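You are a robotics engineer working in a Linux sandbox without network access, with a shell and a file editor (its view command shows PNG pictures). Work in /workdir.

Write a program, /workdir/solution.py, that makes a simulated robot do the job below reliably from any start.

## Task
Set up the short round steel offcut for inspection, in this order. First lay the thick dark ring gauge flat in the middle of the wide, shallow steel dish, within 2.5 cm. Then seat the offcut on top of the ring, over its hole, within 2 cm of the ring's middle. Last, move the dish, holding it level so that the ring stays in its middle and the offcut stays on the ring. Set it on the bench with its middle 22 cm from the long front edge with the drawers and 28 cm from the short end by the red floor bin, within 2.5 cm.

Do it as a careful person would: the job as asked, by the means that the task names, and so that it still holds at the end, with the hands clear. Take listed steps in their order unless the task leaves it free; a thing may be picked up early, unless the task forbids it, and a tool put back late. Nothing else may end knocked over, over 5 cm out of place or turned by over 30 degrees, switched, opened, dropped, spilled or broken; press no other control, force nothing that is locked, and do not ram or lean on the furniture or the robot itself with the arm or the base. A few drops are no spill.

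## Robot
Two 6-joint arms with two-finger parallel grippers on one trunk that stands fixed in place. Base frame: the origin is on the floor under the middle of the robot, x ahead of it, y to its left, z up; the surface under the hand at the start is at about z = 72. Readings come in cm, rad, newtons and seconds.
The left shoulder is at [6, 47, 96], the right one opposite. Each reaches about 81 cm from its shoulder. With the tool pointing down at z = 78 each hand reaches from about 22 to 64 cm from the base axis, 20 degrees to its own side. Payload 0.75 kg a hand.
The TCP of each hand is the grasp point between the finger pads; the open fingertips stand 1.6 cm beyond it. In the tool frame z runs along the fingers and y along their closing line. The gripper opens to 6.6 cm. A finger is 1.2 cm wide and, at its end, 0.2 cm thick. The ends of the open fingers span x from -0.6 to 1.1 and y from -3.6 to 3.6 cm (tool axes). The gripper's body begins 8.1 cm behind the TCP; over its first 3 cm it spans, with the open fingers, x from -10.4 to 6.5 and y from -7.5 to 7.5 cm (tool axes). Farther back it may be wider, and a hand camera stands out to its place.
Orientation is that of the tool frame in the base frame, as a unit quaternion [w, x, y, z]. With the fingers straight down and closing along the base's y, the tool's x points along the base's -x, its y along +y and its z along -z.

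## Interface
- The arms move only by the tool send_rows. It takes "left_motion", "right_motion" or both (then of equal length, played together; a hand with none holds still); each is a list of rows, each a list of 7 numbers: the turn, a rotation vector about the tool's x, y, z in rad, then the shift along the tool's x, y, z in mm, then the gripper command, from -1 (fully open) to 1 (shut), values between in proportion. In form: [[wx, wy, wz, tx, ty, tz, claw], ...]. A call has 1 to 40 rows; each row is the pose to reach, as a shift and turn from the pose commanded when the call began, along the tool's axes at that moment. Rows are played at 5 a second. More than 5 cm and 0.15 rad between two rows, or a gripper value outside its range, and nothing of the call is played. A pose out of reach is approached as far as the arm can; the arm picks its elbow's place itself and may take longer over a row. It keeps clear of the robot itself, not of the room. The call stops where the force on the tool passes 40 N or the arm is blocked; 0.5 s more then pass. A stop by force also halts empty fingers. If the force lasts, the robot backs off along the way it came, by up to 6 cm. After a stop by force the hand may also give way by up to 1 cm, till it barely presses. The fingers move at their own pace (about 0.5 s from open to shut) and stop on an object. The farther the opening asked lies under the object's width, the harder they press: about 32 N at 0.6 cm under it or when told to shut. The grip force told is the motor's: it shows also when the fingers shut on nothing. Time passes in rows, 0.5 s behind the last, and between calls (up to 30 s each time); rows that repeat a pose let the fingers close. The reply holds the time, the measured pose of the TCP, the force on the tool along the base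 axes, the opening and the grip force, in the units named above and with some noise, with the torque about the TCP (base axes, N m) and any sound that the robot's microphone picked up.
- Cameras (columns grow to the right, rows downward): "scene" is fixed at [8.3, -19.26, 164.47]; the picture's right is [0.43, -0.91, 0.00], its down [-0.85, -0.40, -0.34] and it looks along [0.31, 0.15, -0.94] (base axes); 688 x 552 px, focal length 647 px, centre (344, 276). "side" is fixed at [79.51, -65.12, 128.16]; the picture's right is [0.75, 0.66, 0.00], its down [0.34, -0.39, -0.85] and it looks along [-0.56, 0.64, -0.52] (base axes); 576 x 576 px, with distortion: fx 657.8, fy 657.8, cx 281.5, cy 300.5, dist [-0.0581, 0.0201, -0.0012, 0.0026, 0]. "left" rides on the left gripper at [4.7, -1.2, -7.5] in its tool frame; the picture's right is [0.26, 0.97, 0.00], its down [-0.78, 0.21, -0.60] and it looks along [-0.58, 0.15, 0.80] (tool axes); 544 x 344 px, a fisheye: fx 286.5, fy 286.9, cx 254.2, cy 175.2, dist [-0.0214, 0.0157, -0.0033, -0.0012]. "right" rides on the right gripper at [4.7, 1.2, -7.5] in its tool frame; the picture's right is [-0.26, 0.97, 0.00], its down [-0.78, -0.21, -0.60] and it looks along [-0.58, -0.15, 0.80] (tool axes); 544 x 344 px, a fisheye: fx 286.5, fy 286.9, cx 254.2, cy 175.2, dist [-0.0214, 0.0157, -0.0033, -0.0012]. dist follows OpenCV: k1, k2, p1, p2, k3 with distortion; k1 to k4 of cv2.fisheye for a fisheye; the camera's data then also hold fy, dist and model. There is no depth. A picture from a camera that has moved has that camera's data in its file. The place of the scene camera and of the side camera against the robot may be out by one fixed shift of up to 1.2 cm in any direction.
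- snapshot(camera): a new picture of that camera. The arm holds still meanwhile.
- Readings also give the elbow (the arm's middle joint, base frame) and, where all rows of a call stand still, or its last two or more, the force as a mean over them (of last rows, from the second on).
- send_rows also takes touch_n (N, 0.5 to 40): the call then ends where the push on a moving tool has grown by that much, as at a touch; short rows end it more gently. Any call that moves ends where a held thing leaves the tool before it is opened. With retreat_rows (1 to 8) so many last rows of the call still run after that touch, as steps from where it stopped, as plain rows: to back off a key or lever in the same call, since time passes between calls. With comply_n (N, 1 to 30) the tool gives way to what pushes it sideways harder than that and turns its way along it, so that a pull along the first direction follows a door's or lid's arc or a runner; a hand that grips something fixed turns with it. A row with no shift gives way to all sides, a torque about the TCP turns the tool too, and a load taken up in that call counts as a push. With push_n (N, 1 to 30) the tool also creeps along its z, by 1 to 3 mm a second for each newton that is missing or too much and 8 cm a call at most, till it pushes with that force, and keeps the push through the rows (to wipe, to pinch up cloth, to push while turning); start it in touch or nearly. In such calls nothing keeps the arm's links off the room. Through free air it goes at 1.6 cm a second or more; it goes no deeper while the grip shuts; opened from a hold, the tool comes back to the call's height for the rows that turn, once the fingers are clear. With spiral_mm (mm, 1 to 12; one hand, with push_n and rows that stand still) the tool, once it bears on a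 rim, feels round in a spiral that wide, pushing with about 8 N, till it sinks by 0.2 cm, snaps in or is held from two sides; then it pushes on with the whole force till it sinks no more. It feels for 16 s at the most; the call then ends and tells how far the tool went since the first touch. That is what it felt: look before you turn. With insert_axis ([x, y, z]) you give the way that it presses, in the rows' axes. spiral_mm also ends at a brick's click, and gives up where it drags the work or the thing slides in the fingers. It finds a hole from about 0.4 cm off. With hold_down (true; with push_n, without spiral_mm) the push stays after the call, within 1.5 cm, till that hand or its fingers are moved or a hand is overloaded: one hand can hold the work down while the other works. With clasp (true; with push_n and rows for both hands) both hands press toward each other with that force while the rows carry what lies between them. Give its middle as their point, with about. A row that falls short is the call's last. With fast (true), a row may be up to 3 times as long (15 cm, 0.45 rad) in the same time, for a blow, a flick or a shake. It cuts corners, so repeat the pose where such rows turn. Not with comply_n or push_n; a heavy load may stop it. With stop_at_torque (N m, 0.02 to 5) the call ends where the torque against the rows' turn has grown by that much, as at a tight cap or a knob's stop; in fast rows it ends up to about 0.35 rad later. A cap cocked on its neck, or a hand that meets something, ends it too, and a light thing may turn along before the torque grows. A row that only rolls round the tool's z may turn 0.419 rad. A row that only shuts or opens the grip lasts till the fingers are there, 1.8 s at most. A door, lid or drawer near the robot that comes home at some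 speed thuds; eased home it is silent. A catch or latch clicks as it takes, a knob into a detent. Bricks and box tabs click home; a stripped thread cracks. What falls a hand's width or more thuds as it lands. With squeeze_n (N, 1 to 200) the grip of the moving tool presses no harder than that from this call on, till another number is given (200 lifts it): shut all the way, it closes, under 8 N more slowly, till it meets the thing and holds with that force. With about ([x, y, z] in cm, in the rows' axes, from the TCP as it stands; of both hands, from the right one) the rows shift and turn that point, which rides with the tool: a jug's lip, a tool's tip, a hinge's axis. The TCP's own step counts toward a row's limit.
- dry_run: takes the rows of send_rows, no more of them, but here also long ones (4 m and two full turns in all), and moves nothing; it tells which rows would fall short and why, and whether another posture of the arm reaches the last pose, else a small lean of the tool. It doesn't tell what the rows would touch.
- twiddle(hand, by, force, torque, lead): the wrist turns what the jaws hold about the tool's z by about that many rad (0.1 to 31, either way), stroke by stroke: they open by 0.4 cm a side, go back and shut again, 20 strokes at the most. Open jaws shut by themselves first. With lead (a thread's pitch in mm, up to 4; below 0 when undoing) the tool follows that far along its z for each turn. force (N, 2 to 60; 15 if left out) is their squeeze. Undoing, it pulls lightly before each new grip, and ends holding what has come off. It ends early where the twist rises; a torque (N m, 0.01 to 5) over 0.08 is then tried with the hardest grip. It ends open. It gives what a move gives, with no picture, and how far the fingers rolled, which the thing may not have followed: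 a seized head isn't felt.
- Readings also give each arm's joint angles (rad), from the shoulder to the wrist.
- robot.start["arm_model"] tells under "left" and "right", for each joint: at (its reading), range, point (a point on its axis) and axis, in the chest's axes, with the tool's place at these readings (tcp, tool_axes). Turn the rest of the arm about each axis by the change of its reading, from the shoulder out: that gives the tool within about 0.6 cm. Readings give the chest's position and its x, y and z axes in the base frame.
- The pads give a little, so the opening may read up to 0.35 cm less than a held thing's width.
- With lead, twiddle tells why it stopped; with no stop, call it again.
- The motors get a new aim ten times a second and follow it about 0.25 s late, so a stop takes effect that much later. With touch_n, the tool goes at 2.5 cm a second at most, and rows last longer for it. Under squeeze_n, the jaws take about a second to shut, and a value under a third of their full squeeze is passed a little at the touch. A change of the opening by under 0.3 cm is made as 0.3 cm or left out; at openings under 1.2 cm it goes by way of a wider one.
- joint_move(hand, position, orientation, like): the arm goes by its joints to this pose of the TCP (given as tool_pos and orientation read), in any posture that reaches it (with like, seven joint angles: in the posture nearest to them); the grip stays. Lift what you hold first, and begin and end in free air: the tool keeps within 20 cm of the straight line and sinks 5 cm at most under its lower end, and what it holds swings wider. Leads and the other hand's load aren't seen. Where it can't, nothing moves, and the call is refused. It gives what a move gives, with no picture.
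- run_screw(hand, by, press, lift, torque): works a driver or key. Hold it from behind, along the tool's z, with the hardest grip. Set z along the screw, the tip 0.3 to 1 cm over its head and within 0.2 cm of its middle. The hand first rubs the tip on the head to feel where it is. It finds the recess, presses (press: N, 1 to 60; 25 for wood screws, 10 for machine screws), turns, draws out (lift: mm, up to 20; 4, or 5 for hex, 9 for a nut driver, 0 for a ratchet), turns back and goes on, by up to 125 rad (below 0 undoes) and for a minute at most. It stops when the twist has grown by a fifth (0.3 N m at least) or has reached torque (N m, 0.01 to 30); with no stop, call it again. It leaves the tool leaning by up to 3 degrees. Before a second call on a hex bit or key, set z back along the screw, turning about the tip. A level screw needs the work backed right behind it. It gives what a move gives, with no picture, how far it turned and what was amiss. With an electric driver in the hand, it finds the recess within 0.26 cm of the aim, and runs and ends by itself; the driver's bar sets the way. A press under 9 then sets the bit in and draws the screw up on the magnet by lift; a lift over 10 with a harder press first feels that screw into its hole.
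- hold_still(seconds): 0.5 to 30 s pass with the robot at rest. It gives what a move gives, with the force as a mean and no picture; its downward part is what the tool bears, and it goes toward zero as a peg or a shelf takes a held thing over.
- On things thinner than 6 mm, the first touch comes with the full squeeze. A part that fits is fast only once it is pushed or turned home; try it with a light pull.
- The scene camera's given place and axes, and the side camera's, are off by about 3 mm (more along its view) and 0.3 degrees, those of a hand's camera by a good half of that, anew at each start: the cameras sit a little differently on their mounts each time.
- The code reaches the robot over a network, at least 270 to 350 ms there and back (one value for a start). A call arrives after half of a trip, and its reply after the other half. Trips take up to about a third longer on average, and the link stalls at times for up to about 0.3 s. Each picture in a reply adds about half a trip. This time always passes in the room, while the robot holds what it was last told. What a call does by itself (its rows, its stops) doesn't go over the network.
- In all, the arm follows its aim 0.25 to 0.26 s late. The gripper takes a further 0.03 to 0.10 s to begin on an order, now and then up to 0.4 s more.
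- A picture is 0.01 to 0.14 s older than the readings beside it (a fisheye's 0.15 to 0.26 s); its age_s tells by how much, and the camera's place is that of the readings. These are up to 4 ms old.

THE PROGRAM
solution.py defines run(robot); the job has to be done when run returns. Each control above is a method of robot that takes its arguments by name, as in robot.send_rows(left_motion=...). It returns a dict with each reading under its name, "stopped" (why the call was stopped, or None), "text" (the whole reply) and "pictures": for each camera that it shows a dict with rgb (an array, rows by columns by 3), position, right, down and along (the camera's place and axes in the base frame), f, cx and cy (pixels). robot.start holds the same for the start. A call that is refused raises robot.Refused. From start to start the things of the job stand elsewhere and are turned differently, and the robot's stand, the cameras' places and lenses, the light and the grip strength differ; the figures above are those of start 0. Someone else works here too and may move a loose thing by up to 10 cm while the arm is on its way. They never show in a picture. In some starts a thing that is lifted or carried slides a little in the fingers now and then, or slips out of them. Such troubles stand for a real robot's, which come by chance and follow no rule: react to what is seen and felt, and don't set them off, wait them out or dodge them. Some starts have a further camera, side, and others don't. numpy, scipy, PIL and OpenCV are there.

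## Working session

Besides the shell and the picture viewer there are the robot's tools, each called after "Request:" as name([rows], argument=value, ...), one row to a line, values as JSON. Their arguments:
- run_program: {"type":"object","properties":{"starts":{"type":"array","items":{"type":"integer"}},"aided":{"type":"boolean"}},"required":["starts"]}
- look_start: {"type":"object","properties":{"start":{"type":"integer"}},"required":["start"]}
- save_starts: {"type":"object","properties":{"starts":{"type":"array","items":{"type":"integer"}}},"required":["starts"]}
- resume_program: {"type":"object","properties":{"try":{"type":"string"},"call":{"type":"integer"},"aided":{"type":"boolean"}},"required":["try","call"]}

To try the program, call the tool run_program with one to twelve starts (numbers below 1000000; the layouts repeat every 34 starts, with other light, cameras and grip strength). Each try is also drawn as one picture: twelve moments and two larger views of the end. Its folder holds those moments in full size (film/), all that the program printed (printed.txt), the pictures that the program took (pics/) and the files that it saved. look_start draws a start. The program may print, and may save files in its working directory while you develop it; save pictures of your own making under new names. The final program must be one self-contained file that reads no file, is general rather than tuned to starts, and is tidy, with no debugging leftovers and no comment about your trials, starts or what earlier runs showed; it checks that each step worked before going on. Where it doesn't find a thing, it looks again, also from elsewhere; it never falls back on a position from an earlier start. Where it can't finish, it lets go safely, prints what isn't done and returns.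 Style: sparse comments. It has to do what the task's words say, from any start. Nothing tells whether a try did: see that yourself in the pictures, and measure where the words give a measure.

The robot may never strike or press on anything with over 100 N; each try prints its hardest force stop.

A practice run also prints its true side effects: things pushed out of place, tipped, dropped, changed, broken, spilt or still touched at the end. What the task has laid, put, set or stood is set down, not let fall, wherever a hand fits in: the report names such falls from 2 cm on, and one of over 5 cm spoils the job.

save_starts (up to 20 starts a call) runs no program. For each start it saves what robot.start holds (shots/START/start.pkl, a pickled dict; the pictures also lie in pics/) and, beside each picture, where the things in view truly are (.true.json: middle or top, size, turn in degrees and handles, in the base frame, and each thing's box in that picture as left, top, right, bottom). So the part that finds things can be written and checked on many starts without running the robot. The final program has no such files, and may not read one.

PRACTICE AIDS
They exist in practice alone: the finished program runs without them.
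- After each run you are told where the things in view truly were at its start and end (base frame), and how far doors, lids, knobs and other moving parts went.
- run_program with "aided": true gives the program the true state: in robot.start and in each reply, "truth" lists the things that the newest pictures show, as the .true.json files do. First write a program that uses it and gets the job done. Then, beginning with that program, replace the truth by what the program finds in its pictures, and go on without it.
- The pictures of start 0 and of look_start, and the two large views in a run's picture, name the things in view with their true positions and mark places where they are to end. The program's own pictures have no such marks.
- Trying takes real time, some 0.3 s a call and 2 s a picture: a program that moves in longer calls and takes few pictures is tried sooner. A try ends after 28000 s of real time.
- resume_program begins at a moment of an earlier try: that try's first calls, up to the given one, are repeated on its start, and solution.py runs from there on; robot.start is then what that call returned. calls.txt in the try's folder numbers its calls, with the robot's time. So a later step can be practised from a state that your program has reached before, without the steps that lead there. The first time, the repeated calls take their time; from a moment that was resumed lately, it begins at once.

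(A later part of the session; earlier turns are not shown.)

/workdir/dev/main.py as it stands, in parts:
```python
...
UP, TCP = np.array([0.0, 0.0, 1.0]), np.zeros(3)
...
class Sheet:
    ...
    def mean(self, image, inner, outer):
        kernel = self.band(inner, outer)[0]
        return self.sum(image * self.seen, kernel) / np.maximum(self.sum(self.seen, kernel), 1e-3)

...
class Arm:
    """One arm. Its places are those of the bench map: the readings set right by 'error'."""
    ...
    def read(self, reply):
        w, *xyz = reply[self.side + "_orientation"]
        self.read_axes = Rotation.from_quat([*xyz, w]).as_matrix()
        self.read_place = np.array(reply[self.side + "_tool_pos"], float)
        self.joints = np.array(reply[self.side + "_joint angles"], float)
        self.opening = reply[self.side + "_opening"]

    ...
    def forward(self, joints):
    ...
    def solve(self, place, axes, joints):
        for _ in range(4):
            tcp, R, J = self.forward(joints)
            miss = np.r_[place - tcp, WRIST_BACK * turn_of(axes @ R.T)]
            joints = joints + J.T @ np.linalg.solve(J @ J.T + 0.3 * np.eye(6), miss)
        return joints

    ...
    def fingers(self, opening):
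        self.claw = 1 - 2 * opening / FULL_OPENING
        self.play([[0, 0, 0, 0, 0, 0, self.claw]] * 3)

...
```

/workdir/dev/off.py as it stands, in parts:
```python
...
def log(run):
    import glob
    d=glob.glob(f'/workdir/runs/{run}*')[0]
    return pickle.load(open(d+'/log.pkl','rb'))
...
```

```bash
cd /workdir/runs/013_start14; awk '/route .* dish/{f=1} f' dbg.txt | head -220 | cut -c1-200
```

```text
route right dish [ 35. -36.  72.] [42. 11. 72.] [[-9, 0, 18], [-32, 0, 18]] 5.3
  go right [ 33.1 -45.9  87. ] [-9.  0. 18.] miss [ 0.18  0.15 -0.02] [-0.1  0.1  0.2]
  go right [ 34.6 -35.8  72. ] [-9.  0. 18.] miss [-0.02 -0.09  0.07] [ 0.1 -0.  -0.2]
  [73 right] 
    reg 98 87 [ 0.8 -3.6  1. ] [ 1.4  -1.15  0.15] wide
    find dish [ 34.6 -35.8  72. ] -> [ 34.64 -35.78] 1.01 
  go right [ 34.6 -35.8  72. ] [-9.  0. 18.] miss [-0.01 -0.05 -0.06] [-0.1  0.1 -0.2]
  [75 right] 
    reg 51 45 [-0.1 -3.6  0.5] [ 1.34 -1.54 -0.04] 
    find dish [ 34.6 -35.8  72. ] -> [ 34.45 -35.74] 0.73 
  go right [ 34.5 -35.7  72. ] [-9.  0. 18.] miss [0.11 0.05 0.18] [-0.3  0.1  0.3]
  go right [ 34.5 -35.7  72. ] [-9.  0. 18.] miss [-0.23 -0.16 -0.35] [ 0.3 -0.2 -0.5]
  go right [ 34.5 -35.7  72. ] [-9.  0. 18.] miss [0.47 0.06 0.18] [-0.2  0.4  0.1]
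  go right [ 34.5 -35.7  72. ] [-9.  0. 18.] miss [-0.1  -0.04 -0.03] [-0.4 -0.3  0.1]
  [80 right] 
    reg 27 21 [-1.2 -3.7  0.5] [ 1.28 -1.79 -0.25] 
    find dish [ 34.5 -35.7  72. ] -> [ 34.65 -36.17] 0.6 
  off [-0.36  0.09 -0.36]
  go right [ 34.7 -36.2  72. ] [-9.  0. 18.] miss [-0.33  0.15  0.03] [ 0.4 -0.4  0.2]
  go right [ 34.7 -36.2  72. ] [-9.  0. 18.] miss [ 0.03 -0.06 -0.06] [ 0.2  0.2 -0.1]
  [83 right] 
    reg 27 27 [-1.4 -3.8  0.5] [ 1.33 -1.76 -0.27] 
    find dish [ 34.7 -36.2  72. ] -> [ 34.37 -36.19] 0.48 
  off [ 0.36  0.01 -0.11]
  go right [ 34.4 -36.2  72. ] [-9.  0. 18.] miss [0.14 0.05 0.12] [-0.4  0.2 -0.2]
  go right [ 34.4 -36.2  72. ] [-9.  0. 18.] miss [-0.29  0.05 -0.07] [ 0.2 -0.5  0.3]
  [86 right] 
    reg 27 18 [-1.2 -4.   0.5] [ 1.26 -1.8  -0.32] 
    find dish [ 34.4 -36.2  72. ] -> [ 34.81 -36.16] 0.57 
  off [-0.77  0.14 -0.05]
  go right [ 32.8 -45.1  81. ] [-8. -0. 19.] miss [-0.01 -0.06  0.  ] [ 0.4 -0.1 -0.4]
  [88 right] 
    reg 67 54 [ 0.3 -3.8  0.4] [ 1.4  -1.36  0.02] 
Looking again: the fingers don't get around the dish.
  go right [ 32.7 -46.7  87. ] [-8. -1. 20.] miss [-0.02 -0.1   0.15] [-0.3  0.4  0.1]
  go right [ 36. -61.  96.] [-25.   0.   0.] miss [-0.08  0.07 -0.54] [ 0.3 -0.9  0.2]
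  [91 scene] 
    find dish [ 41.  -17.5  72. ] -> [ 34.62 -35.82] 0.92 
    find ring [ 34.6 -35.8  73.4] -> [ 34.52 -35.74] 0.78 
    find offcut [ 34.5 -35.7  75.9] -> [ 34.42 -34.77] 0.71 
 survey {'dish': [34.6, -35.8, 72.0], 'ring': [34.5, -35.7, 73.4], 'offcut': [34.4, -34.8, 75.9]}
route right dish [ 35. -36.  72.] [42. 11. 72.] [[-9, 0, 18], [-32, 0, 18]] 5.2
  go right [ 33.1 -45.9  87. ] [-9.  0. 18.] miss [ 0.31 -0.02  0.18] [-0.4  0.7 -0.4]
  go right [ 34.6 -35.8  72. ] [-9.  0. 18.] miss [0.01 0.11 0.  ] [ 0.1 -0.1  0.2]
  [94 right] 
    reg 89 77 [ 0.8 -3.9  0.8] [ 1.5  -1.14  0.13] 
    find dish [ 34.6 -35.8  72. ] -> [ 34.66 -35.77] 0.98 
  go right [ 34.7 -35.8  72. ] [-9.  0. 18.] miss [-0.07 -0.07 -0.03] [ 0.  -0.2 -0.1]
  [96 right] 
    reg 54 47 [-0.1 -3.5  0.4] [ 1.39 -1.5  -0.01] 
    find dish [ 34.7 -35.8  72. ] -> [ 34.47 -35.72] 0.74 
  go right [ 34.5 -35.7  72. ] [-9.  0. 18.] miss [ 0.18 -0.02  0.1 ] [-0.1  0.6  0. ]
  go right [ 34.5 -35.7  72. ] [-9.  0. 18.] miss [-0.37  0.12 -0.14] [ 0.6 -0.8 -0.2]
  go right [ 34.5 -35.7  72. ] [-9.  0. 18.] miss [ 0.04 -0.1  -0.03] [-0.6 -0.2 -0. ]
  [100 right] 
    reg 27 21 [-0.8 -3.8  0.4] [ 1.28 -1.83 -0.25] 
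    find dish [ 34.5 -35.7  72. ] -> [ 34.75 -36.14] 0.62 
  off [-0.32  0.21 -0.3 ]
  go right [ 34.8 -36.1  72. ] [-9.  0. 18.] miss [-0.14 -0.03 -0.  ] [ 0.7  0.2 -0.1]
  [102 right] 
    reg 28 26 [-1.1 -3.9  0.5] [ 1.32 -1.79 -0.26] 
    find dish [ 34.8 -36.1  72. ] -> [ 34.63 -36.16] 0.56 
  off [ 0.01 -0.   -0.05]
  gripped dish 0.23
  [104 right] {'gauge': ([33.0, -35.0, 74.6], 0), 'dish': ([32.9, -35.0, 74.1], 0), 'offcut': ([33.0, -34.4, 76.5], 0)}
    find dish [ 35.  -36.   72.1] -> None 0 NO
  go right [ 35.  -36.   75.1] [-9.  0. 22.] miss [-0.52 -0.07 -0.43] [ 0.7 -0.2 -0.5]
  go right [ 35.  -36.   75.1] [-9.  0. 22.] miss [ 0.11 -0.06  0.24] [0.  0.  0.3]
  [107 right] {'gauge': ([33.2, -35.2, 77.5], 2), 'dish': ([33.1, -35.1, 77.0], 2), 'offcut': ([33.2, -34.6, 79.4], 2)}
    reg 19 13 [-1.2 -3.8  0.3] [ 1.38 -1.61 -0.24] 
    reg 16 13 [-2.5 -2.5  0.1] [ 1.54 -1.5  -0.51] wide
    droop [3. 0. 0.] 0.84 676 0.27
  go right [ 36.8 -24.2  75.1] [-14.   0.  21.] miss [-0.29 -0.35 -0.49] [ 0.7  0.2 -1. ]
  go right [ 36.8 -24.2  75.1] [-14.   0.  21.] miss [-0.12  0.12 -0.02] [-0.1 -0.3  0.3]
  [110 right] {'gauge': ([35.0, -22.8, 77.9], 1), 'dish': ([34.9, -22.7, 77.4], 1), 'offcut': ([35.0, -22.2, 79.8], 1)}
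    droop [3. 0. 0.] 0.82 676 0.27
  go right [ 38.6 -12.5  75. ] [-20.   0.  21.] miss [ 0.19 -0.58 -0.31] [-0.   0.4 -0.8]
  go right [ 38.6 -12.5  75. ] [-20.   0.  21.] miss [ 0.02  0.08 -0.05] [-0.2 -0.2 -0.2]
  [113 right] {'gauge': ([37.0, -10.5, 78.2], 2), 'dish': ([36.9, -10.4, 77.7], 2), 'offcut': ([37.1, -10.0, 80.1], 2)}
    reg 36 13 [ 2.7 -3.  -0.5] [ 1.63 -1.22  0.62] wide
    droop [3. 0. 0.] 0.77 676 0.27
  go right [40.4 -0.7 75. ] [-26.   0.  21.] miss [ 0.03 -0.44 -0.39] [ 0.2  0.6 -0.8]
  go right [40.4 -0.7 75. ] [-26.   0.  21.] miss [ 0.05  0.01 -0.08] [-0.4 -0.3  0. ]
  [116 right] {'gauge': ([38.5, 1.7, 78.4], 4), 'dish': ([38.4, 1.8, 77.9], 4), 'offcut': ([38.7, 2.2, 80.3], 4)}
    reg 28 10 [ 1.  -3.5  1.1] [ 1.09 -0.5   0.72] wide
    droop [3. 0. 0.] 0.75 676 0.27
  go right [42.2 11.1 75. ] [-32.   0.  21.] miss [ 0.28 -0.24 -0.27] [-0.   0.5 -0.4]
  go right [42.2 11.1 75. ] [-32.   0.  21.] miss [-0.09  0.05 -0.32] [-0.2 -0.3 -0. ]
  [119 right] {'gauge': ([39.7, 13.8, 78.1], 5), 'dish': ([39.6, 14.0, 77.6], 5), 'offcut': ([40.1, 14.3, 80.0], 5)}
    reg 23 6 [-1.3 -2.6 -0. ] [ 1.08 -0.29 -0.12] wide
    droop [4. 0. 0.] 0.7 676 0.27
  go right [42.2 11.1 71.6] [-32.  -0.  21.] miss [0.25 0.21 0.46] [ 0.1 -0.   0.2]
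  [121 right] {'gauge': ([40.2, 14.0, 75.6], 5), 'dish': ([40.1, 14.1, 75.1], 5), 'offcut': ([40.5, 14.5, 77.5], 5)}
  go right [37.4  3.1 81. ] [-32.  -0.  21.] miss [0.26 0.24 1.08] [-0.2  0.3  1.2]
  [124 right] {'gauge': ([39.8, 13.7, 74.6], 0), 'dish': ([39.6, 13.9, 74.1], 0), 'offcut': ([40.1, 14.2, 76.5], 0)}
    reg 112 49 [ 3.3 -0.8  2.3] [ 0.92 -0.52  0.56] wide
  go right [36.7  2.9 87. ] [-30.  -5.  24.] miss [-0.26 -0.06 -0.01] [0.5 0.1 0.1]
  go right [ 36. -61.  96.] [-25.   0.   0.] miss [-0.32  0.38 -1.15] [ 0.1 -1.4  2. ]
  go right [ 36. -61.  96.] [-25.   0.   0.] miss [-0.01  0.04  0.17] [ 0.1 -0.1  0.2]
  [128 scene] 
    find dish [ 41.  -17.5  72. ] -> [40.75 13.17] 0.62 
    find ring [40.8 13.2 73.4] -> [40.87 12.95] 0.71 
    find offcut [40.9 12.9 75.9] -> [41.01 13.44] 0.79 
 survey {'dish': [40.8, 13.2, 72.0], 'ring': [40.9, 12.9, 73.4], 'offcut': [41.0, 13.4, 75.9]}
route left dish [41. 13. 72.] [42. 11. 72.] [[-59, 0, 18], [-60, 0, 18]] 0.1
  go left [32.   7.9 87. ] [-59.   0.  18.] miss [ 0.43  0.51 -0.88] [ 0.  -0.9  1.3]
  go left [40.8 13.2 72. ] [-59.   0.  18.] miss [-0.2   0.02 -0.07] [ 0.3 -0.2 -0.1]
  [131 left] 
    reg 131 51 [ 1.6 -2.2 -4.2] [ 1.3  -1.23  0.48] wide
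    find dish [40.8 13.2 72. ] -> [40.56 13.13] 0.83 
  go left [40.6 13.1 72. ] [-59.   0.  18.] miss [ 0.12 -0.08  0.15] [-0.6  0.3  0.1]
  go left [40.6 13.1 72. ] [-59.   0.  18.] miss [-0.03 -0.01 -0.  ] [ 0.7 -0.3 -0.2]
  [134 left] 
    reg 41 17 [ 1.5 -1.8 -4.7] [ 1.31 -1.31  0.49] 
    find dish [40.6 13.1 72. ] -> [40.69 13.1 ] 0.84 
  go left [40.7 13.1 72. ] [-59.   0.  18.] miss [ 0.02  0.07 -0.04] [-0.4 -0.2 -0.1]
  [136 left] 
    find dish [40.7 13.1 72. ] -> [40.73 13.21] 0.82 
  off [ 0.03  0.04 -0.03]
  gripped dish 0.23
  [138 left] {'gauge': ([39.8, 13.6, 74.6], 0), 'dish': ([39.7, 13.8, 74.1], 0), 'offcut': ([39.9, 14.1, 76.5], 0)}
    find dish [40.9 13.5 72. ] -> [40.81 13.06] 0.71 
  slid [-0.3  -0.28 -0.09] 0.23
  go left [40.8 13.1 73.5] [-59.   0.  22.] miss [-0.47 -0.08 -0.56] [-0.9 -1.2 -0.4]
  go left [40.8 13.1 73.5] [-59.   0.  22.] miss [-0.17  0.25 -0.63] [-0.2 -0.6 -0.1]
  [141 left] {'gauge': ([39.6, 13.6, 74.8], 3), 'dish': ([39.5, 13.8, 74.3], 3), 'offcut': ([39.9, 14.1, 76.7], 3)}
    droop [5. 0. 1.] 0.66 414 0.31
  go left [40.8 13.1 73.5] [-59.   0.  23.] miss [-0.03  0.16 -0.11] [ 0.5 -0.2  0.1]
  [143 left] {'gauge': ([39.8, 13.7, 75.9], 2), 'dish': ([39.8, 13.9, 75.4], 2), 'offcut': ([40.0, 14.2, 77.8], 2)}
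    droop [5. 0. 1.] 0.66 414 0.31
  go left [42.2 11.1 73.5] [-60.   0.  23.] miss [ 0.03 -0.35  0.63] [ 0.2  0.7 -0.2]
  go left [42.2 11.1 73.5] [-60.   0.  23.] miss [ 0.05  0.02 -0.  ] [-0.4  0.2  0. ]
  [146 left] {'gauge': ([41.2, 11.7, 76.0], 1), 'dish': ([41.2, 11.8, 75.5], 1), 'offcut': ([41.4, 12.1, 77.9], 1)}
    reg 15 1 [ 1.6 -1.9 -4.9] [ 1.33 -1.36  0.56] 
    droop [6. 0. 1.] 0.64 414 0.31
  go left [42.2 11.1 71.6] [-60.   0.  23.] miss [ 0.16 -0.08  0.24] [0.4 0.4 0. ]
  [148 left] {'gauge': ([41.3, 11.6, 74.6], 0), 'dish': ([41.3, 11.7, 74.1], 0), 'offcut': ([41.5, 12.0, 76.5], 0)}
  go left [34.4  6.6 81. ] [-60.   1.  24.] miss [-0.21  0.21 -0.16] [-0.1 -0.6  0.2]
  [151 left] {'dish': ([41.3, 11.8, 74.1], 0)}
    reg 59 23 [ 1.7 -1.9 -4.5] [ 1.27 -1.36  0.54] 
  go left [31.8  5.5 87. ] [-60.   0.  24.] miss [0.02 0.03 0.06] [-0.1 -0.1 -0.3]
  go left [36. 61. 96.] [25.  0.  0.] miss [-0.04 -0.28 -0.91] [-0.1 -1.3 -2.3]
  [154 scene] 
    find dish [ 41.  -17.5  72. ] -> [42.4  11.12] 0.55 
    find ring [42.4 11.1 73.4] -> [42.41 10.83] 0.75 
    find offcut [42.4 10.8 75.9] -> [42.38 11.24] 0.72 
 survey {'dish': [42.4, 11.1, 72.0], 'ring': [42.4, 10.8, 73.4], 'offcut': [42.4, 11.2, 75.9]}
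Done.
RESULT ring 0.2 offcut 0.4 tilt 0 goal 0.4 most dish tilt 5
```

```bash
cd /workdir/dev; cat > fit.py <<'EOF'
import sys,numpy as np,pickle
import off, main as M
np.set_printoptions(precision=2,suppress=True,linewidth=200)
class R: pass
def data(run):
    L=off.log(run); r=R(); r.start=L[0][2]
    if 'arm_model' not in r.start: return {}
    arms={s:M.Arm(r,s,None) for s in('left','right')}
    out={s:[] for s in arms}; n=0
    for k,(name,kw,o) in enumerate(L):
        if name not in('start','look','follow'): n+=1
        if name=='look' and kw['sure']:
            rep=L[k-1][2]; s=kw['side']
            out[s].append((n,np.array(rep[s+'_joint angles']),kw['error'],kw['place'],kw['axes'],kw['opening']))
    return {s:(arms[s],out[s]) for s in arms}
def design(arm,q,kind):
    tcp,Rm,J=arm.forward(q)
    Jq=np.r_[J[3:]/M.WRIST_BACK,J[:3]]
    cols=[Jq*0.025]
    # tool frame turn/shift
    cols.append(np.r_[Rm,np.zeros((3,3))]*0.005); cols.append(np.r_[np.zeros((3,3)),Rm]*0.2)
    # base frame
    cols.append(np.r_[np.zeros((3,3)),np.eye(3)]*0.8)
    cols.append(np.r_[np.eye(3),np.cross(np.eye(3),tcp-(40,-20,72)).T]*0.005)
    if kind>=1:
        # gravity torque proxy: mass at hand's middle
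        p=-8*Rm[:,2]
        tau=-(J[2]+np.cross(Jq[:3].T,p)[:,2])
        cols.append(Jq*tau*np.array([1,1,1,1,2,2,2])*0.0007)
    if kind>=2:
        cols.append(Jq*(q-arm.model['at'])*0.01)
    if kind>=3:
        cols.append(Jq*np.tanh(tau/1.0)*0.01)
    return np.concatenate(cols,1)
if __name__=='__main__':
  for kind in (-1,0,1,2,3):
    E=[]
    for run in sys.argv[1:]:
        for s,(arm,D) in data(run).items():
            if len(D)<5: continue
            A=[design(arm,d[1],max(kind,0)) for d in D]; W=1/np.r_[[0.008]*3,[0.15]*3]
            for i in range(3,len(D)):
                if np.abs(D[i][1]-D[i-1][1]).max()<0.4: continue
                if kind<0: pred=D[i-1][2]
                else:
                    a=np.concatenate([x*W[:,None] for x in A[:i]]); b=np.concatenate([d[2]*W for d in D[:i]])
                    x=np.linalg.solve(a.T@a+np.eye(a.shape[1]),a.T@b); pred=A[i]@x
                e=pred-D[i][2]; E.append(np.r_[np.degrees(e[:3]),e[3:]])
    E=np.array(E); print(kind,len(E),np.sqrt((E**2).mean(0)),np.abs(E).max(0))
EOF
python3 fit.py 013_start0 013_start13 013_start14 011_start7 010_start7
```

```text
Traceback (most recent call last):
  File "/workdir/dev/fit.py", line 39, in <module>
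    for s,(arm,D) in data(run).items():
                     ~~~~^^^^^
  File "/workdir/dev/fit.py", line 14, in data
    out[s].append((n,np.array(rep[s+'_joint angles']),kw['error'],kw['place'],kw['axes'],kw['opening']))
                              ~~~^^^^^^^^^^^^^^^^^^^
KeyError: 'left_joint angles'
```

```bash
cd /workdir/dev; python3 - <<'EOF'
import off
L=off.log('013_start0')
for name,kw,o in L[:30]:
    print(name, list(o.keys()) if o else None)
    if name=='snapshot': print(o['text'][:600]); print({k:v for k,v in list(o['pictures'].values())[0].items() if k!='rgb'}); break
EOF
```

```text
start ['stopped', 'text', 'clock', 'left_tool_pos', 'left_orientation', 'left_force', 'left_moment', 'left_opening', 'left_grip_force', 'left_joint angles', 'left_elbow', 'right_tool_pos', 'right_orientation', 'right_force', 'right_moment', 'right_opening', 'right_grip_force', 'right_joint angles', 'right_elbow', 'chest position', 'chest axes', 'truth', 'pictures', 'arm_model']
send_rows ['stopped', 'text', 'clock', 'left_tool_pos', 'left_orientation', 'left_force', 'left_mean force', 'left_moment', 'left_opening', 'left_grip_force', 'left_joint angles', 'left_elbow', 'right_tool_pos', 'right_orientation', 'right_force', 'right_mean force', 'right_moment', 'right_opening', 'right_grip_force', 'right_joint angles', 'right_elbow', "left joints allow a turn about the tool's z of", 'chest position', 'chest axes', 'truth', 'pictures']
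follow None
send_rows ['stopped', 'text', 'clock', 'left_tool_pos', 'left_orientation', 'left_force', 'left_mean force', 'left_moment', 'left_opening', 'left_grip_force', 'left_joint angles', 'left_elbow', 'right_tool_pos', 'right_orientation', 'right_force', 'right_mean force', 'right_moment', 'right_opening', 'right_grip_force', 'right_joint angles', 'right_elbow', "right joints allow a turn about the tool's z of", 'chest position', 'chest axes', 'truth', 'pictures']
follow None
snapshot ['stopped', 'text', 'taken', 'truth', 'pictures']
taken
{'position': array([  8.3 , -19.26, 164.47]), 'right': array([ 0.4251, -0.9052,  0.    ]), 'down': array([-0.8501, -0.3992, -0.3433]), 'along': array([ 0.3108,  0.1459, -0.9392]), 'f': 647.3, 'cx': 344.0, 'cy': 276.0, 'age_s': 0.014}
```

```bash
cd /workdir/dev; python3 - <<'EOF'
s=open('fit.py').read()
s=s.replace("        if name=='look' and kw['sure']:\n            rep=L[k-1][2]; s=kw['side']","        if name in('start','send_rows'): rep=o\n        if name=='look' and kw['sure']:\n            s=kw['side']")
open('fit.py','w').write(s)
EOF
python3 fit.py 013_start0 013_start13 013_start14 011_start7 010_start7
```

```text
-1 38 [1.94 1.26 0.57 0.31 0.65 0.36] [4.84 3.19 1.78 0.97 1.7  1.14]
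0 38 [0.36 0.62 0.16 0.17 0.16 0.16] [1.07 2.23 0.58 0.43 0.46 0.43]
1 38 [0.36 0.63 0.17 0.16 0.16 0.17] [1.17 2.23 0.6  0.36 0.43 0.45]
2 38 [0.35 0.62 0.27 0.16 0.17 0.16] [0.94 1.98 1.11 0.36 0.47 0.44]
3 38 [0.36 0.63 0.27 0.15 0.17 0.16] [0.91 1.98 1.17 0.37 0.47 0.43]
```

```bash
cd /workdir/dev; cat > fit2.py <<'EOF'
from fit import *
for run in sys.argv[1:]:
    for s,(arm,D) in data(run).items():
        if len(D)<5: continue
        A=[design(arm,d[1],0) for d in D]; W=1/np.r_[[0.008]*3,[0.15]*3]
        a=np.concatenate([x*W[:,None] for x in A]); b=np.concatenate([d[2]*W for d in D])
        X=np.linalg.solve(a.T@a+np.eye(a.shape[1]),a.T@b)
        print(run,s,'offsets deg',np.degrees(X[:7]*0.025),'tool',np.degrees(X[7:10]*.005),X[10:13]*.2,'base',X[13:16]*.8)
        for i in range(len(D)):
            if i:
                a=np.concatenate([x*W[:,None] for x in A[:i]]); b=np.concatenate([d[2]*W for d in D[:i]])
                x=np.linalg.solve(a.T@a+np.eye(a.shape[1]),a.T@b)
            else: x=0*X
            e=A[i]@x-D[i][2]; f=A[i]@X-D[i][2]
            if np.abs(np.degrees(e[:3])).max()>0.8: print('  ',i,D[i][0],D[i][1],np.r_[np.degrees(e[:3]),e[3:]],np.r_[np.degrees(f[:3]),f[3:]])
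EOF
python3 fit2.py 013_start0 013_start13 013_start14 011_start7
```

```text
013_start0 left offsets deg [ 0.6  -0.22  0.   -0.21  0.33 -0.57 -2.32] tool [-0.02 -0.04  0.09] [0.08 0.25 0.15] base [-0.12 -0.5  -0.09]
   0 6 [0.95 0.47 0.   1.32 0.   1.36 0.75] [ 1.14  0.36  3.    0.46  0.82 -0.12] [ 0.13  0.09  0.09  0.01 -0.04 -0.05]
   9 44 [0.75 0.96 0.   1.04 0.   0.81 0.03] [-0.35 -0.04 -0.94  0.    0.25 -0.05] [-0.36 -0.19 -0.92 -0.03  0.2  -0.08]
013_start0 right offsets deg [ 0.49  0.54  0.   -1.02 -2.5  -2.65  0.83] tool [ 0.07 -0.01  0.03] [-0.03 -0.02  0.02] base [-1.96 -0.65 -0.03]
   0 61 [1.01 0.65 0.   1.33 0.   1.16 0.01] [-1.57  3.17 -0.49  0.84 -0.4  -0.05] [ 0.07 -0.1   0.09  0.06 -0.11  0.02]
   4 74 [ 0.33  0.36  0.    2.09  0.    0.75 -0.01] [-0.1  -0.84 -0.11  0.09  0.46 -0.24] [-0.21 -0.69  0.27 -0.09  0.05 -0.16]
   32 211 [-0.33  0.45  0.    1.52  0.06  1.22  0.02] [ 0.2  -1.7  -0.46 -0.41 -0.27  0.43] [ 0.24 -1.57 -0.45 -0.32 -0.21  0.33]
013_start13 left offsets deg [ 0.31 -0.06  0.    0.68 -2.32 -0.34  1.52] tool [-0.07  0.13 -0.06] [-0.04  0.12 -0.03] base [ 0.9   0.43 -0.1 ]
   0 5 [ 0.95  0.46  0.    1.33 -0.02  1.37  0.76] [-1.68  1.66 -0.66 -1.4  -1.14  0.4 ] [-0.08  0.04 -0.08 -0.03 -0.11  0.04]
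013_start13 right offsets deg [ 1.16 -1.    0.    1.09 -3.24 -2.32 -0.18] tool [ 0.73 -0.35 -0.01] [ 0.04 -0.13  0.01] base [ 0.53  1.57 -0.41]
   0 18 [ 0.79  0.71  0.    1.3  -0.01  0.79  0.01] [ 0.82  3.93 -2.47 -0.58 -2.06 -0.26] [-0.06 -0.06 -0.05  0.11 -0.05 -0.13]
   4 42 [ 0.26  0.61  0.    1.58  0.05  0.65 -0.04] [ 0.67  1.17 -0.    0.31 -0.4   0.21] [ 0.05  1.03 -0.12  0.01 -0.14 -0.03]
   11 96 [ 0.26  0.72  0.    1.34  0.07  0.94 -0.03] [ 0.85  0.51  0.17  0.12 -0.18  0.05] [ 0.61  0.58  0.1   0.07 -0.15 -0.05]
   16 123 [0.51 0.64 0.   1.69 0.69 0.45 0.54] [ 0.96 -1.35  0.58 -0.28 -0.09  0.16] [ 0.75 -0.82  0.42 -0.18 -0.1   0.16]
   17 126 [0.5  0.64 0.   1.7  0.67 0.47 0.55] [ 0.52 -1.23  0.25 -0.23 -0.22  0.02] [ 0.53 -0.88  0.21 -0.2  -0.2   0.01]
   18 129 [0.74 0.73 0.   1.49 0.36 0.45 1.08] [-0.18 -2.23  0.2  -0.17  0.08  0.42] [-0.07 -1.92  0.21 -0.21  0.05  0.4 ]
   19 137 [0.93 0.78 0.   1.29 0.06 0.55 1.55] [-1.07  0.23  0.07  0.16 -0.01 -0.27] [-0.72  0.2   0.16  0.11  0.04 -0.21]
013_start14 left offsets deg [ 0.95  0.57  0.   -0.86 -3.    0.36 -1.72] tool [-0.04 -0.15  0.07] [-0.12  0.1  -0.09] base [ 0.77 -0.77  0.19]
   0 6 [0.95 0.47 0.   1.32 0.01 1.36 0.74] [-1.82  2.4   3.48 -1.4   0.71 -0.3 ] [-0.03  0.02  0.   -0.06 -0.05 -0.04]
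013_start14 right offsets deg [-1.05 -0.38  0.    0.21  2.89 -2.86 -4.73] tool [ 0.14  0.07 -0.19] [-0.11 -0.03 -0.13] base [ 0.03 -0.95 -0.26]
   0 19 [ 0.99  0.46  0.    1.68  0.    1.   -0.01] [-3.81 -0.63 -2.29 -0.56  0.03 -0.27] [-0.07 -0.09  0.05  0.08 -0.03 -0.16]
   8 49 [1.08 0.92 0.   1.19 0.28 1.25 1.13] [ 0.83 -0.14 -0.18 -0.36  0.11  0.62] [ 0.85  0.02 -0.17 -0.28  0.04  0.42]
011_start7 right offsets deg [-0.33  0.07  0.   -0.6   0.99  1.81  1.22] tool [-0.01  0.13  0.05] [ 0.15  0.07 -0.01] base [0.96 0.12 0.02]
   0 4 [0.89 0.36 0.   1.9  0.   0.88 0.  ] [ 0.46 -1.55  2.26 -0.66  0.12 -0.3 ] [-0.02  0.15  0.07  0.01 -0.01 -0.03]
   1 7 [ 0.91  0.51  0.    1.97 -0.03  0.64  0.01] [-0.05 -0.88  0.1   0.01  0.04 -0.11] [-0.13 -0.58  0.08  0.06  0.09 -0.17]
```

```bash
cd /workdir/dev; cat > fit3.py <<'EOF'
from fit import *
def phi(arm,q):
    tcp,Rm,J=arm.forward(q)
    return np.c_[np.r_[J[3:]/M.WRIST_BACK,J[:3]], np.kron(np.eye(2),Rm), np.eye(6)[:,3:]]
DD=[(arm,D) for run in sys.argv[1:] for s,(arm,D) in data(run).items() if len(D)>4]
def ev(walk,wt,noise,far=0.4):
    E=[];Z=[]
    for arm,D in DD:
        sd=np.r_[[0.015]*4,[0.045]*3,[0.005]*3,[0.2]*3,[0.9]*3]; P=np.diag(sd**2); x=np.zeros(16)
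        for i,d in enumerate(D):
            A=phi(arm,d[1]); dq=np.abs(d[1]-D[i-1][1]).max() if i else 0
            P=P+np.diag((walk*sd*np.r_[[1]*7,[wt]*6,[0]*3])**2)*min(dq,1)
            e=d[2]-A@x; S=A@P@A.T+np.diag(np.repeat(noise,3)**2)
            if i>=2 and dq>far: E.append(np.r_[np.degrees(e[:3]),e[3:]]); Z.append(np.sqrt(np.diag(S)))
            K=P@A.T@np.linalg.inv(S); x=x+K@e; P=P-K@A@P
    E=np.array(E); Z=np.mean(Z,0); print(walk,wt,noise,len(E),np.sqrt((E**2).mean(0)),np.abs(E).max(0),np.degrees(Z[:3]),Z[3:])
for walk in (0,0.1,0.2,0.3):
  for wt in (1,3):
    for noise in ((0.003,0.07),(0.008,0.15)): ev(walk,wt,noise)
EOF
python3 fit3.py 013_start0 013_start13 013_start14 011_start7 010_start7
```

```text
0 1 (0.003, 0.07) 42 [0.41 0.62 0.15 0.15 0.15 0.17] [1.59 2.   0.57 0.41 0.41 0.56] [0.21 0.21 0.19] [0.12 0.11 0.08]
0 1 (0.008, 0.15) 42 [0.34 0.65 0.15 0.15 0.16 0.17] [1.16 2.4  0.56 0.4  0.43 0.56] [0.52 0.51 0.49] [0.21 0.19 0.17]
0 3 (0.003, 0.07) 42 [0.41 0.62 0.15 0.15 0.15 0.17] [1.59 2.   0.57 0.41 0.41 0.56] [0.21 0.21 0.19] [0.12 0.11 0.08]
0 3 (0.008, 0.15) 42 [0.34 0.65 0.15 0.15 0.16 0.17] [1.16 2.4  0.56 0.4  0.43 0.56] [0.52 0.51 0.49] [0.21 0.19 0.17]
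0.1 1 (0.003, 0.07) 42 [0.44 0.62 0.2  0.15 0.16 0.21] [1.48 1.62 0.69 0.37 0.41 0.65] [0.33 0.33 0.34] [0.17 0.15 0.12]
0.1 1 (0.008, 0.15) 42 [0.37 0.63 0.18 0.15 0.17 0.18] [1.33 2.17 0.68 0.38 0.44 0.53] [0.59 0.59 0.59] [0.24 0.23 0.2 ]
0.1 3 (0.003, 0.07) 42 [0.46 0.63 0.19 0.16 0.16 0.21] [1.37 1.6  0.68 0.38 0.44 0.65] [0.34 0.35 0.34] [0.18 0.17 0.13]
0.1 3 (0.008, 0.15) 42 [0.38 0.62 0.17 0.15 0.17 0.19] [1.34 2.08 0.68 0.35 0.44 0.54] [0.6 0.6 0.6] [0.25 0.24 0.21]
0.2 1 (0.003, 0.07) 42 [0.48 0.65 0.2  0.17 0.17 0.22] [1.48 1.74 0.66 0.46 0.41 0.72] [0.5  0.53 0.55] [0.24 0.22 0.18]
0.2 1 (0.008, 0.15) 42 [0.4  0.62 0.2  0.15 0.18 0.2 ] [1.46 1.95 0.71 0.38 0.46 0.63] [0.71 0.73 0.76] [0.3  0.28 0.24]
0.2 3 (0.003, 0.07) 42 [0.5  0.65 0.2  0.17 0.18 0.22] [1.68 1.92 0.66 0.43 0.44 0.71] [0.53 0.55 0.57] [0.28 0.25 0.21]
0.2 3 (0.008, 0.15) 42 [0.43 0.61 0.19 0.16 0.18 0.2 ] [1.43 1.76 0.7  0.39 0.45 0.64] [0.74 0.76 0.77] [0.33 0.31 0.27]
0.3 1 (0.003, 0.07) 42 [0.5  0.67 0.2  0.18 0.19 0.23] [1.63 1.89 0.64 0.47 0.44 0.75] [0.68 0.73 0.78] [0.32 0.3  0.24]
0.3 1 (0.008, 0.15) 42 [0.43 0.62 0.22 0.16 0.19 0.21] [1.53 1.83 0.71 0.42 0.47 0.68] [0.86 0.9  0.95] [0.37 0.35 0.3 ]
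0.3 3 (0.003, 0.07) 42 [0.51 0.67 0.2  0.18 0.2  0.23] [1.82 2.06 0.64 0.42 0.43 0.73] [0.74 0.78 0.81] [0.38 0.35 0.29]
0.3 3 (0.008, 0.15) 42 [0.46 0.62 0.2  0.17 0.2  0.21] [1.43 1.58 0.7  0.42 0.45 0.67] [0.92 0.94 0.98] [0.42 0.39 0.34]
```

```bash
cd /workdir/dev; cat > forces.py <<'EOF'
import off,sys,numpy as np
np.set_printoptions(precision=2,suppress=True,linewidth=200)
for run in sys.argv[1:]:
    L=off.log(run); n=0; rows=[]
    for name,kw,o in L:
        if name in('start','look','follow'): continue
        n+=1
        if name=='send_rows':
            k=[k for k in kw if k.endswith('_motion')][0]; s=k.split('_')[0]
            rows.append((n,s,kw[k][-1][-1],np.array(o[s+'_tool_pos']),o.get(s+'_mean force'),o[s+'_moment'],o[s+'_opening'],o[s+'_grip_force']))
    print(run)
    for i,r in enumerate(rows):
        if r[2]==1 and i+1<len(rows) and rows[i+1][2]!=1 and rows[i+1][1]==r[1]:
            for q in rows[i-3:i+2]: print('  ',*q)
            print()
EOF
python3 forces.py 013_start0 013_start13 013_start14
```

```text
013_start0
   22 left -1.0 [51.35  4.62 73.83] [-18.19, 16.7, 6.51] [0.25, 0.35, 0.03] 6.59 0.1
   24 left 1.0 [51.52  4.59 73.84] [-13.51, 12.55, 5.26] [-0.32, -0.16, 0.0] 5.24 32.2
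   25 left 1.0 [50.91  5.19 74.77] [17.22, -17.35, -13.66] [-0.21, -0.34, -0.03] 5.24 31.9
   26 left 1.0 [52.03  4.31 78.09] None [-0.22, -0.34, -0.07] 0.0 25.4
   27 left -1.0 [52.02  4.31 78.1 ] [-7.17, 6.97, -0.27] [-0.19, -0.38, -0.02] 6.59 0.0

   46 left 1.0 [32.95 -2.54 76.96] [10.23, -19.21, -12.66] [-0.08, -0.11, -0.02] 5.16 31.6
   48 left 1.0 [33.59 -3.   75.86] [-9.32, 18.15, 3.18] [0.42, 0.28, 0.03] 5.16 31.3
   49 left 1.0 [33.16 -2.96 74.87] [-6.79, 12.89, 3.57] [0.44, 0.14, -0.02] 5.16 31.7
   51 left 1.0 [33.19 -2.98 73.93] [1.45, -4.44, 6.41] [0.38, 0.36, -0.1] 5.16 31.5
   53 left -1.0 [33.25 -2.95 73.82] [1.92, -5.55, 5.6] [0.39, 0.15, -0.05] 6.59 0.0

   73 right 1.0 [ 38.22 -35.93  78.99] [13.34, 5.51, -9.83] [-0.11, 0.42, -0.11] 5.02 29.7
   75 right 1.0 [ 37.88 -35.41  76.61] [3.95, 0.24, 3.22] [-0.1, 0.37, -0.01] 5.02 30.1
   76 right 1.0 [ 37.98 -35.49  76.34] [-10.78, -4.14, 1.71] [0.09, -0.04, -0.15] 5.02 29.8
   78 right 1.0 [ 38.06 -35.6   75.71] [2.44, 2.94, 12.89] [-0.04, 0.5, 0.0] 5.02 29.6
   80 right -1.0 [ 38.01 -35.78  75.46] [3.58, 1.51, 6.76] [-0.09, 0.4, -0.06] 6.59 0.0

   102 right 1.0 [ 38.17 -36.    78.73] [11.22, 4.59, -7.45] [-0.08, 0.37, -0.09] 2.05 31.5
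   103 right 1.0 [ 38.53 -36.16  78.62] [-8.67, -2.32, 4.59] [-0.05, 0.4, -0.14] 2.05 31.8
   105 right 1.0 [ 38.04 -34.93  78.63] [10.8, 3.53, -6.55] [-0.2, 0.34, 0.08] 2.05 31.5
   107 right 1.0 [ 38.23 -35.04  77.8 ] [-3.74, 0.43, 17.5] [-0.17, 0.37, 0.03] 2.05 32.3
   109 right -0.3939393939393938 [ 38.1  -35.09  77.47] [-3.38, 0.08, 10.87] [-0.21, 0.19, -0.07] 4.54 0.1

   137 right 1.0 [38.65 -6.   76.77] [11.63, 10.96, -13.96] [-0.68, 0.63, 0.23] 0.35 31.9
   139 right 1.0 [40.01  5.62 77.38] [-13.04, -20.78, -1.18] [-0.1, 0.07, -0.04] 0.38 31.8
   140 right 1.0 [39.64  5.82 77.06] [1.11, 0.2, -0.62] [-0.38, 0.07, -0.01] 0.38 31.5
   142 right 1.0 [39.6   5.88 75.45] [-12.47, -18.25, 1.5] [-0.9, 0.5, 0.05] 0.38 32.2
   144 right -0.030303030303030276 [39.49  5.74 75.18] [-3.51, -4.53, -0.24] [0.17, -0.27, -0.04] 3.38 0.1

013_start13
   33 right 1.0 [ 58.02 -32.19  76.52] [2.02, 0.1, 1.56] [0.06, 0.05, -0.02] 5.1 32.1
   35 right 1.0 [ 57.83 -32.46  76.24] [15.86, 4.94, -7.35] [-0.15, 0.42, 0.0] 5.1 33.1
   36 right 1.0 [ 57.71 -32.59  76.07] [17.34, 4.9, -9.71] [0.0, 0.34, -0.03] 5.1 32.4
   38 right 1.0 [ 58.08 -32.49  75.67] [-17.52, -3.85, 3.88] [-0.14, 0.47, 0.06] 5.1 32.8
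   40 right -1.0 [ 58.3  -32.47  75.75] [-13.95, -3.57, 4.02] [-0.07, 0.48, -0.02] 6.6 0.1

   57 left 1.0 [38.34 -4.45 77.64] [14.87, -21.79, -8.25] [0.3, 0.27, 0.05] 2.07 32.9
   59 left 1.0 [38.39 -4.98 76.43] [-10.59, 18.15, 5.35] [0.35, 0.15, -0.06] 2.07 33.4
   60 left 1.0 [38.12 -4.71 75.37] [-9.6, 15.04, 4.55] [0.1, 0.13, 0.03] 2.07 33.2
   62 left 1.0 [38.34 -4.83 74.35] [-6.25, 7.81, 6.8] [0.37, 0.14, -0.08] 2.07 33.0
   64 left -0.3939393939393938 [38.36 -4.84 74.36] [-5.96, 10.05, 0.78] [-0.31, -0.12, 0.05] 4.56 0.0

   87 right 1.0 [ 58.15 -32.16  78.89] [6.2, 0.95, 4.78] [-0.01, 0.48, 0.0] 2.07 33.6
   89 right 1.0 [ 57.72 -31.5   78.16] [22.08, 5.27, -5.48] [-0.18, 0.41, 0.03] 2.07 33.3
   90 right 1.0 [ 57.74 -31.28  78.56] [19.63, 5.61, -6.66] [0.03, 0.15, 0.0] 2.07 32.8
   92 right 1.0 [ 58.08 -31.62  77.87] [-18.53, -4.43, 4.32] [-0.22, 0.43, 0.03] 2.07 33.5
   94 right -0.3939393939393938 [ 58.28 -31.57  77.91] [-8.11, -1.43, 3.65] [-0.16, 0.38, 0.05] 4.56 0.1

   128 right 1.0 [46.67 -5.9  78.9 ] [-7.41, -7.46, 0.04] [-0.74, 0.68, 0.21] 0.37 32.8
   130 right 1.0 [43.7   4.53 78.35] [-17.25, -23.95, -1.67] [-0.12, 0.16, -0.05] 0.37 33.3
   131 right 1.0 [43.53  4.78 78.22] [14.16, 18.31, -10.18] [-0.82, 0.52, 0.02] 0.37 33.1
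   133 right 1.0 [43.5   4.86 75.78] [-14.5, -20.24, 1.17] [-0.88, 0.55, 0.03] 0.37 32.8
   135 right -0.030303030303030276 [43.73  5.24 76.17] [-9.43, -13.72, 1.91] [-0.39, 0.29, 0.05] 3.37 0.1

013_start14
   31 right 1.0 [ 34.   -35.6   78.82] [11.29, 6.39, -9.91] [-0.25, 0.32, 0.0] 5.03 33.0
   33 right 1.0 [ 33.62 -34.98  76.36] [-10.6, -5.39, 1.84] [-0.03, -0.04, 0.06] 5.03 32.5
   34 right 1.0 [ 33.71 -35.26  76.26] [1.18, 2.16, 2.13] [0.07, -0.3, 0.1] 5.03 33.3
   36 right 1.0 [ 33.55 -35.16  75.36] [0.58, -1.96, 10.99] [-0.31, 0.28, -0.15] 5.03 32.9
   38 right -1.0 [ 33.6  -35.07  75.23] [1.23, -0.81, 7.06] [-0.21, 0.28, 0.05] 6.59 0.1

   58 right 1.0 [ 30.6  -24.25  78.96] [-3.21, -3.39, -9.07] [0.25, -0.25, -0.14] 2.07 33.4
   59 right 1.0 [ 33.77 -35.43  79.08] [13.37, 6.52, -6.64] [-0.17, 0.29, -0.07] 2.07 33.1
   61 right 1.0 [ 33.74 -34.59  78.95] [-12.18, -7.12, 2.67] [0.08, -0.38, 0.1] 2.07 33.1
   63 right 1.0 [ 33.98 -34.5   78.32] [-14.78, -3.82, 21.28] [-0.04, 0.47, -0.15] 2.07 32.9
   65 right -0.3939393939393938 [ 34.22 -34.56  77.73] [-7.02, -1.82, 7.18] [-0.06, 0.33, -0.12] 4.56 0.0

   115 right 1.0 [35.97 -5.22 78.48] [-5.08, -6.92, -10.13] [-0.59, 0.17, 0.12] 0.27 33.2
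   117 right 1.0 [37.38  6.69 78.32] [-14.94, -25.9, -2.49] [-0.16, 0.1, -0.02] 0.27 32.8
   118 right 1.0 [37.02  6.94 78.22] [9.5, 15.11, -8.87] [-0.81, 0.24, 0.03] 0.27 33.1
   120 right 1.0 [37.39  7.11 75.69] [-12.84, -20.21, -0.28] [-0.88, 0.3, 0.08] 0.27 33.0
   122 right -0.030303030303030276 [37.28  6.87 75.22] [5.77, 9.28, -0.79] [-0.3, 0.16, 0.04] 3.35 0.0

   142 left 1.0 [33.46 11.29 76.2 ] [0.69, -0.15, -16.84] [-0.58, 0.5, 0.0] 0.31 33.4
   144 left 1.0 [34.82  8.96 76.94] [-8.62, 14.65, -2.01] [-0.48, 0.26, -0.15] 0.31 32.7
   145 left 1.0 [34.82  9.36 76.29] [-0.47, -0.77, -1.22] [-0.38, 0.51, 0.14] 0.31 33.0
   147 left 1.0 [34.97  9.25 74.74] [-8.58, 13.36, 2.56] [-0.09, 0.43, 0.22] 0.27 33.5
   149 left -0.030303030303030276 [35.25  9.06 74.94] [-4.72, 7.36, 2.22] [-0.02, 0.09, 0.13] 3.39 0.1
```

```bash
cd /workdir/dev; cat > exp2.py <<'EOF'


def experiment(robot):
    arm = Arm(robot, 'right', None); arm.claw = 1.0
    robot.snapshot(camera='right')
    print('before', arm.read_place)
    for k in range(2):
        o = robot.send_rows(right_motion=[[0, 0, 0, 0, 0, 0, 1]] * 10, push_n=1.5, insert_axis=(-UP @ arm.read_axes).tolist())
        arm.read(o); print('after', arm.read_place, o['right_mean force'], o['clock'], [l for l in o['text'].split('\n') if not l.startswith(('left', 'right', 'chest'))])
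        T = robot.snapshot(camera='right')['truth']; print('T', [(t['name'][-6:], t['centre'], t.get('tilt')) for t in T if t['name'].endswith(('dish', 'gauge', 'offcut'))])
    arm.fingers(3.4); print('open', arm.read_place)
    T = robot.snapshot(camera='right')['truth']; print('T', [(t['name'][-6:], t['centre'], t.get('tilt')) for t in T if t['name'].endswith(('dish', 'gauge', 'offcut'))])
EOF
cat main.py tail.py exp2.py > ../solution.py; sed -n 138,146p ../runs/013_start0/calls.txt | cut -c1-150
```

```text
138 291.4 s snapshot
139 295.8 s send_rows
140 297.2 s send_rows
141 297.6 s snapshot
142 300.3 s send_rows
143 300.7 s snapshot
144 303.7 s send_rows
145 306.6 s send_rows
146 306.9 s snapshot
```

Request:
resume_program(try="013_start0", call=140, aided=true)

```text
start 0: the program ran to its end; ended at 308 s after 7 calls; force stops 0; side effects: none; picture: runs/014_start0/film.png
truly, at the start (base frame, cm): thread ring gauge middle [51.6, 4.3, 73.2], turned -104.0 degrees; steel parts dish middle [37.8, -34.8, 74.1], turned -86.0 degrees; steel offcut middle [46.4, -5.9, 72.7], turned 91.0 degrees; steel bench top top [54.0, -60.0, 72.0], turned -180.0 degrees; outfeed switch middle [66.6, -34.0, 79.7], turned to 0.0 degrees (shut 0.0, open 60.0); infeed switch middle [66.6, -27.0, 79.7], turned to 0.0 degrees (shut 0.0, open 60.0); green start button middle [66.6, -41.0, 79.1], slid to -0.0 (shut 0.0, open 0.4); black stop button middle [66.6, -47.5, 79.1], slid to -0.0 (shut 0.0, open 0.4); bolt middle [61.5, -2.0, 72.9], turned 180.0 degrees; blue reset button middle [66.6, -54.0, 79.1], slid to -0.0 (shut 0.0, open 0.4); work lamp switch middle [76.5, -34.0, 79.7], turned to 60.0 degrees (shut 0.0, open 60.0); coolant pump switch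 middle [76.5, -27.0, 79.7], turned to 60.0 degrees (shut 0.0, open 60.0); white jog dies button middle [76.5, -41.0, 79.1], slid to -0.0 (shut 0.0, open 0.4); grey jog pusher button middle [76.5, -47.5, 79.1], slid to -0.0 (shut 0.0, open 0.4); bronze drive nut middle [70.0, -2.0, 74.0], turned -160.0 degrees; bronze drive nut middle [71.0, 7.0, 74.0], turned -140.0 degrees
truly, at the end (base frame, cm): thread ring gauge middle [42.1, 13.9, 74.6], turned -159.0 degrees; steel parts dish middle [41.6, 14.3, 74.1], turned -85.0 degrees; steel offcut middle [42.0, 14.4, 76.5], turned 82.0 degrees; bolt middle [61.5, -2.0, 72.9], turned 180.0 degrees; bronze drive nut middle [71.0, 7.0, 74.0], turned -140.0 degrees; bronze drive nut middle [70.0, -2.0, 74.0], turned -160.0 degrees; bronze drive nut middle [71.0, -10.0, 74.0], turned 180.0 degrees; oil can middle [76.0, 31.0, 81.3], turned -172.0 degrees; open tin of grease middle [80.0, 16.5, 73.5], turned 180.0 degrees; infeed switch middle [66.6, -27.0, 79.7], turned to 0.0 degrees (shut 0.0, open 60.0)
truly, parts that move: outfeed switch turns from 0 (shut) to 60 (open) degrees: 0 at the start, 0 to 0 on the way, 0 at the end; infeed switch turns from 0 (shut) to 60 (open) degrees: 0 at the start, 0 to 0 on the way, 0 at the end; green start button slides from 0 (shut) to 4 (open) mm: -0 at the start, -0 to -0 on the way, -0 at the end; black stop button slides from 0 (shut) to 4 (open) mm: -0 at the start, -0 to -0 on the way, -0 at the end; blue reset button slides from 0 (shut) to 4 (open) mm: -0 at the start, -0 to -0 on the way, -0 at the end; work lamp switch turns from 0 (shut) to 60 (open) degrees: 60 at the start, 60 to 60 on the way, 60 at the end; coolant pump switch turns from 0 (shut) to 60 (open) degrees: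 60 at the start, 60 to 60 on the way, 60 at the end; white jog dies button slides from 0 (shut) to 4 (open) mm: -0 at the start, -0 to -0 on the way, -0 at the end
before [39.63  5.82 77.07]
after [39.43  5.57 75.03] [-4.65, -7.15, 0.43] 300.6 ['clock: 300.6']
T [(' gauge', [42.0, 13.6, 75.1], 7), ('s dish', [41.4, 13.8, 74.6], 7), ('offcut', [41.9, 14.2, 77.1], 7)]
after [39.53  5.72 75.  ] [-9.55, -14.55, 3.31] 304.0 ['clock: 304.0']
T [(' gauge', [42.1, 13.8, 75.1], 7), ('s dish', [41.5, 14.0, 74.6], 7), ('offcut', [42.0, 14.4, 77.1], 7)]
open [39.51  5.76 75.  ]
T [(' gauge', [42.1, 13.9, 74.6], 0), ('s dish', [41.6, 14.3, 74.1], 0), ('offcut', [42.0, 14.4, 76.5], 0)]
RESULT ring 0.6 offcut 0.5 tilt 0 goal 2.4 most dish tilt 8
```

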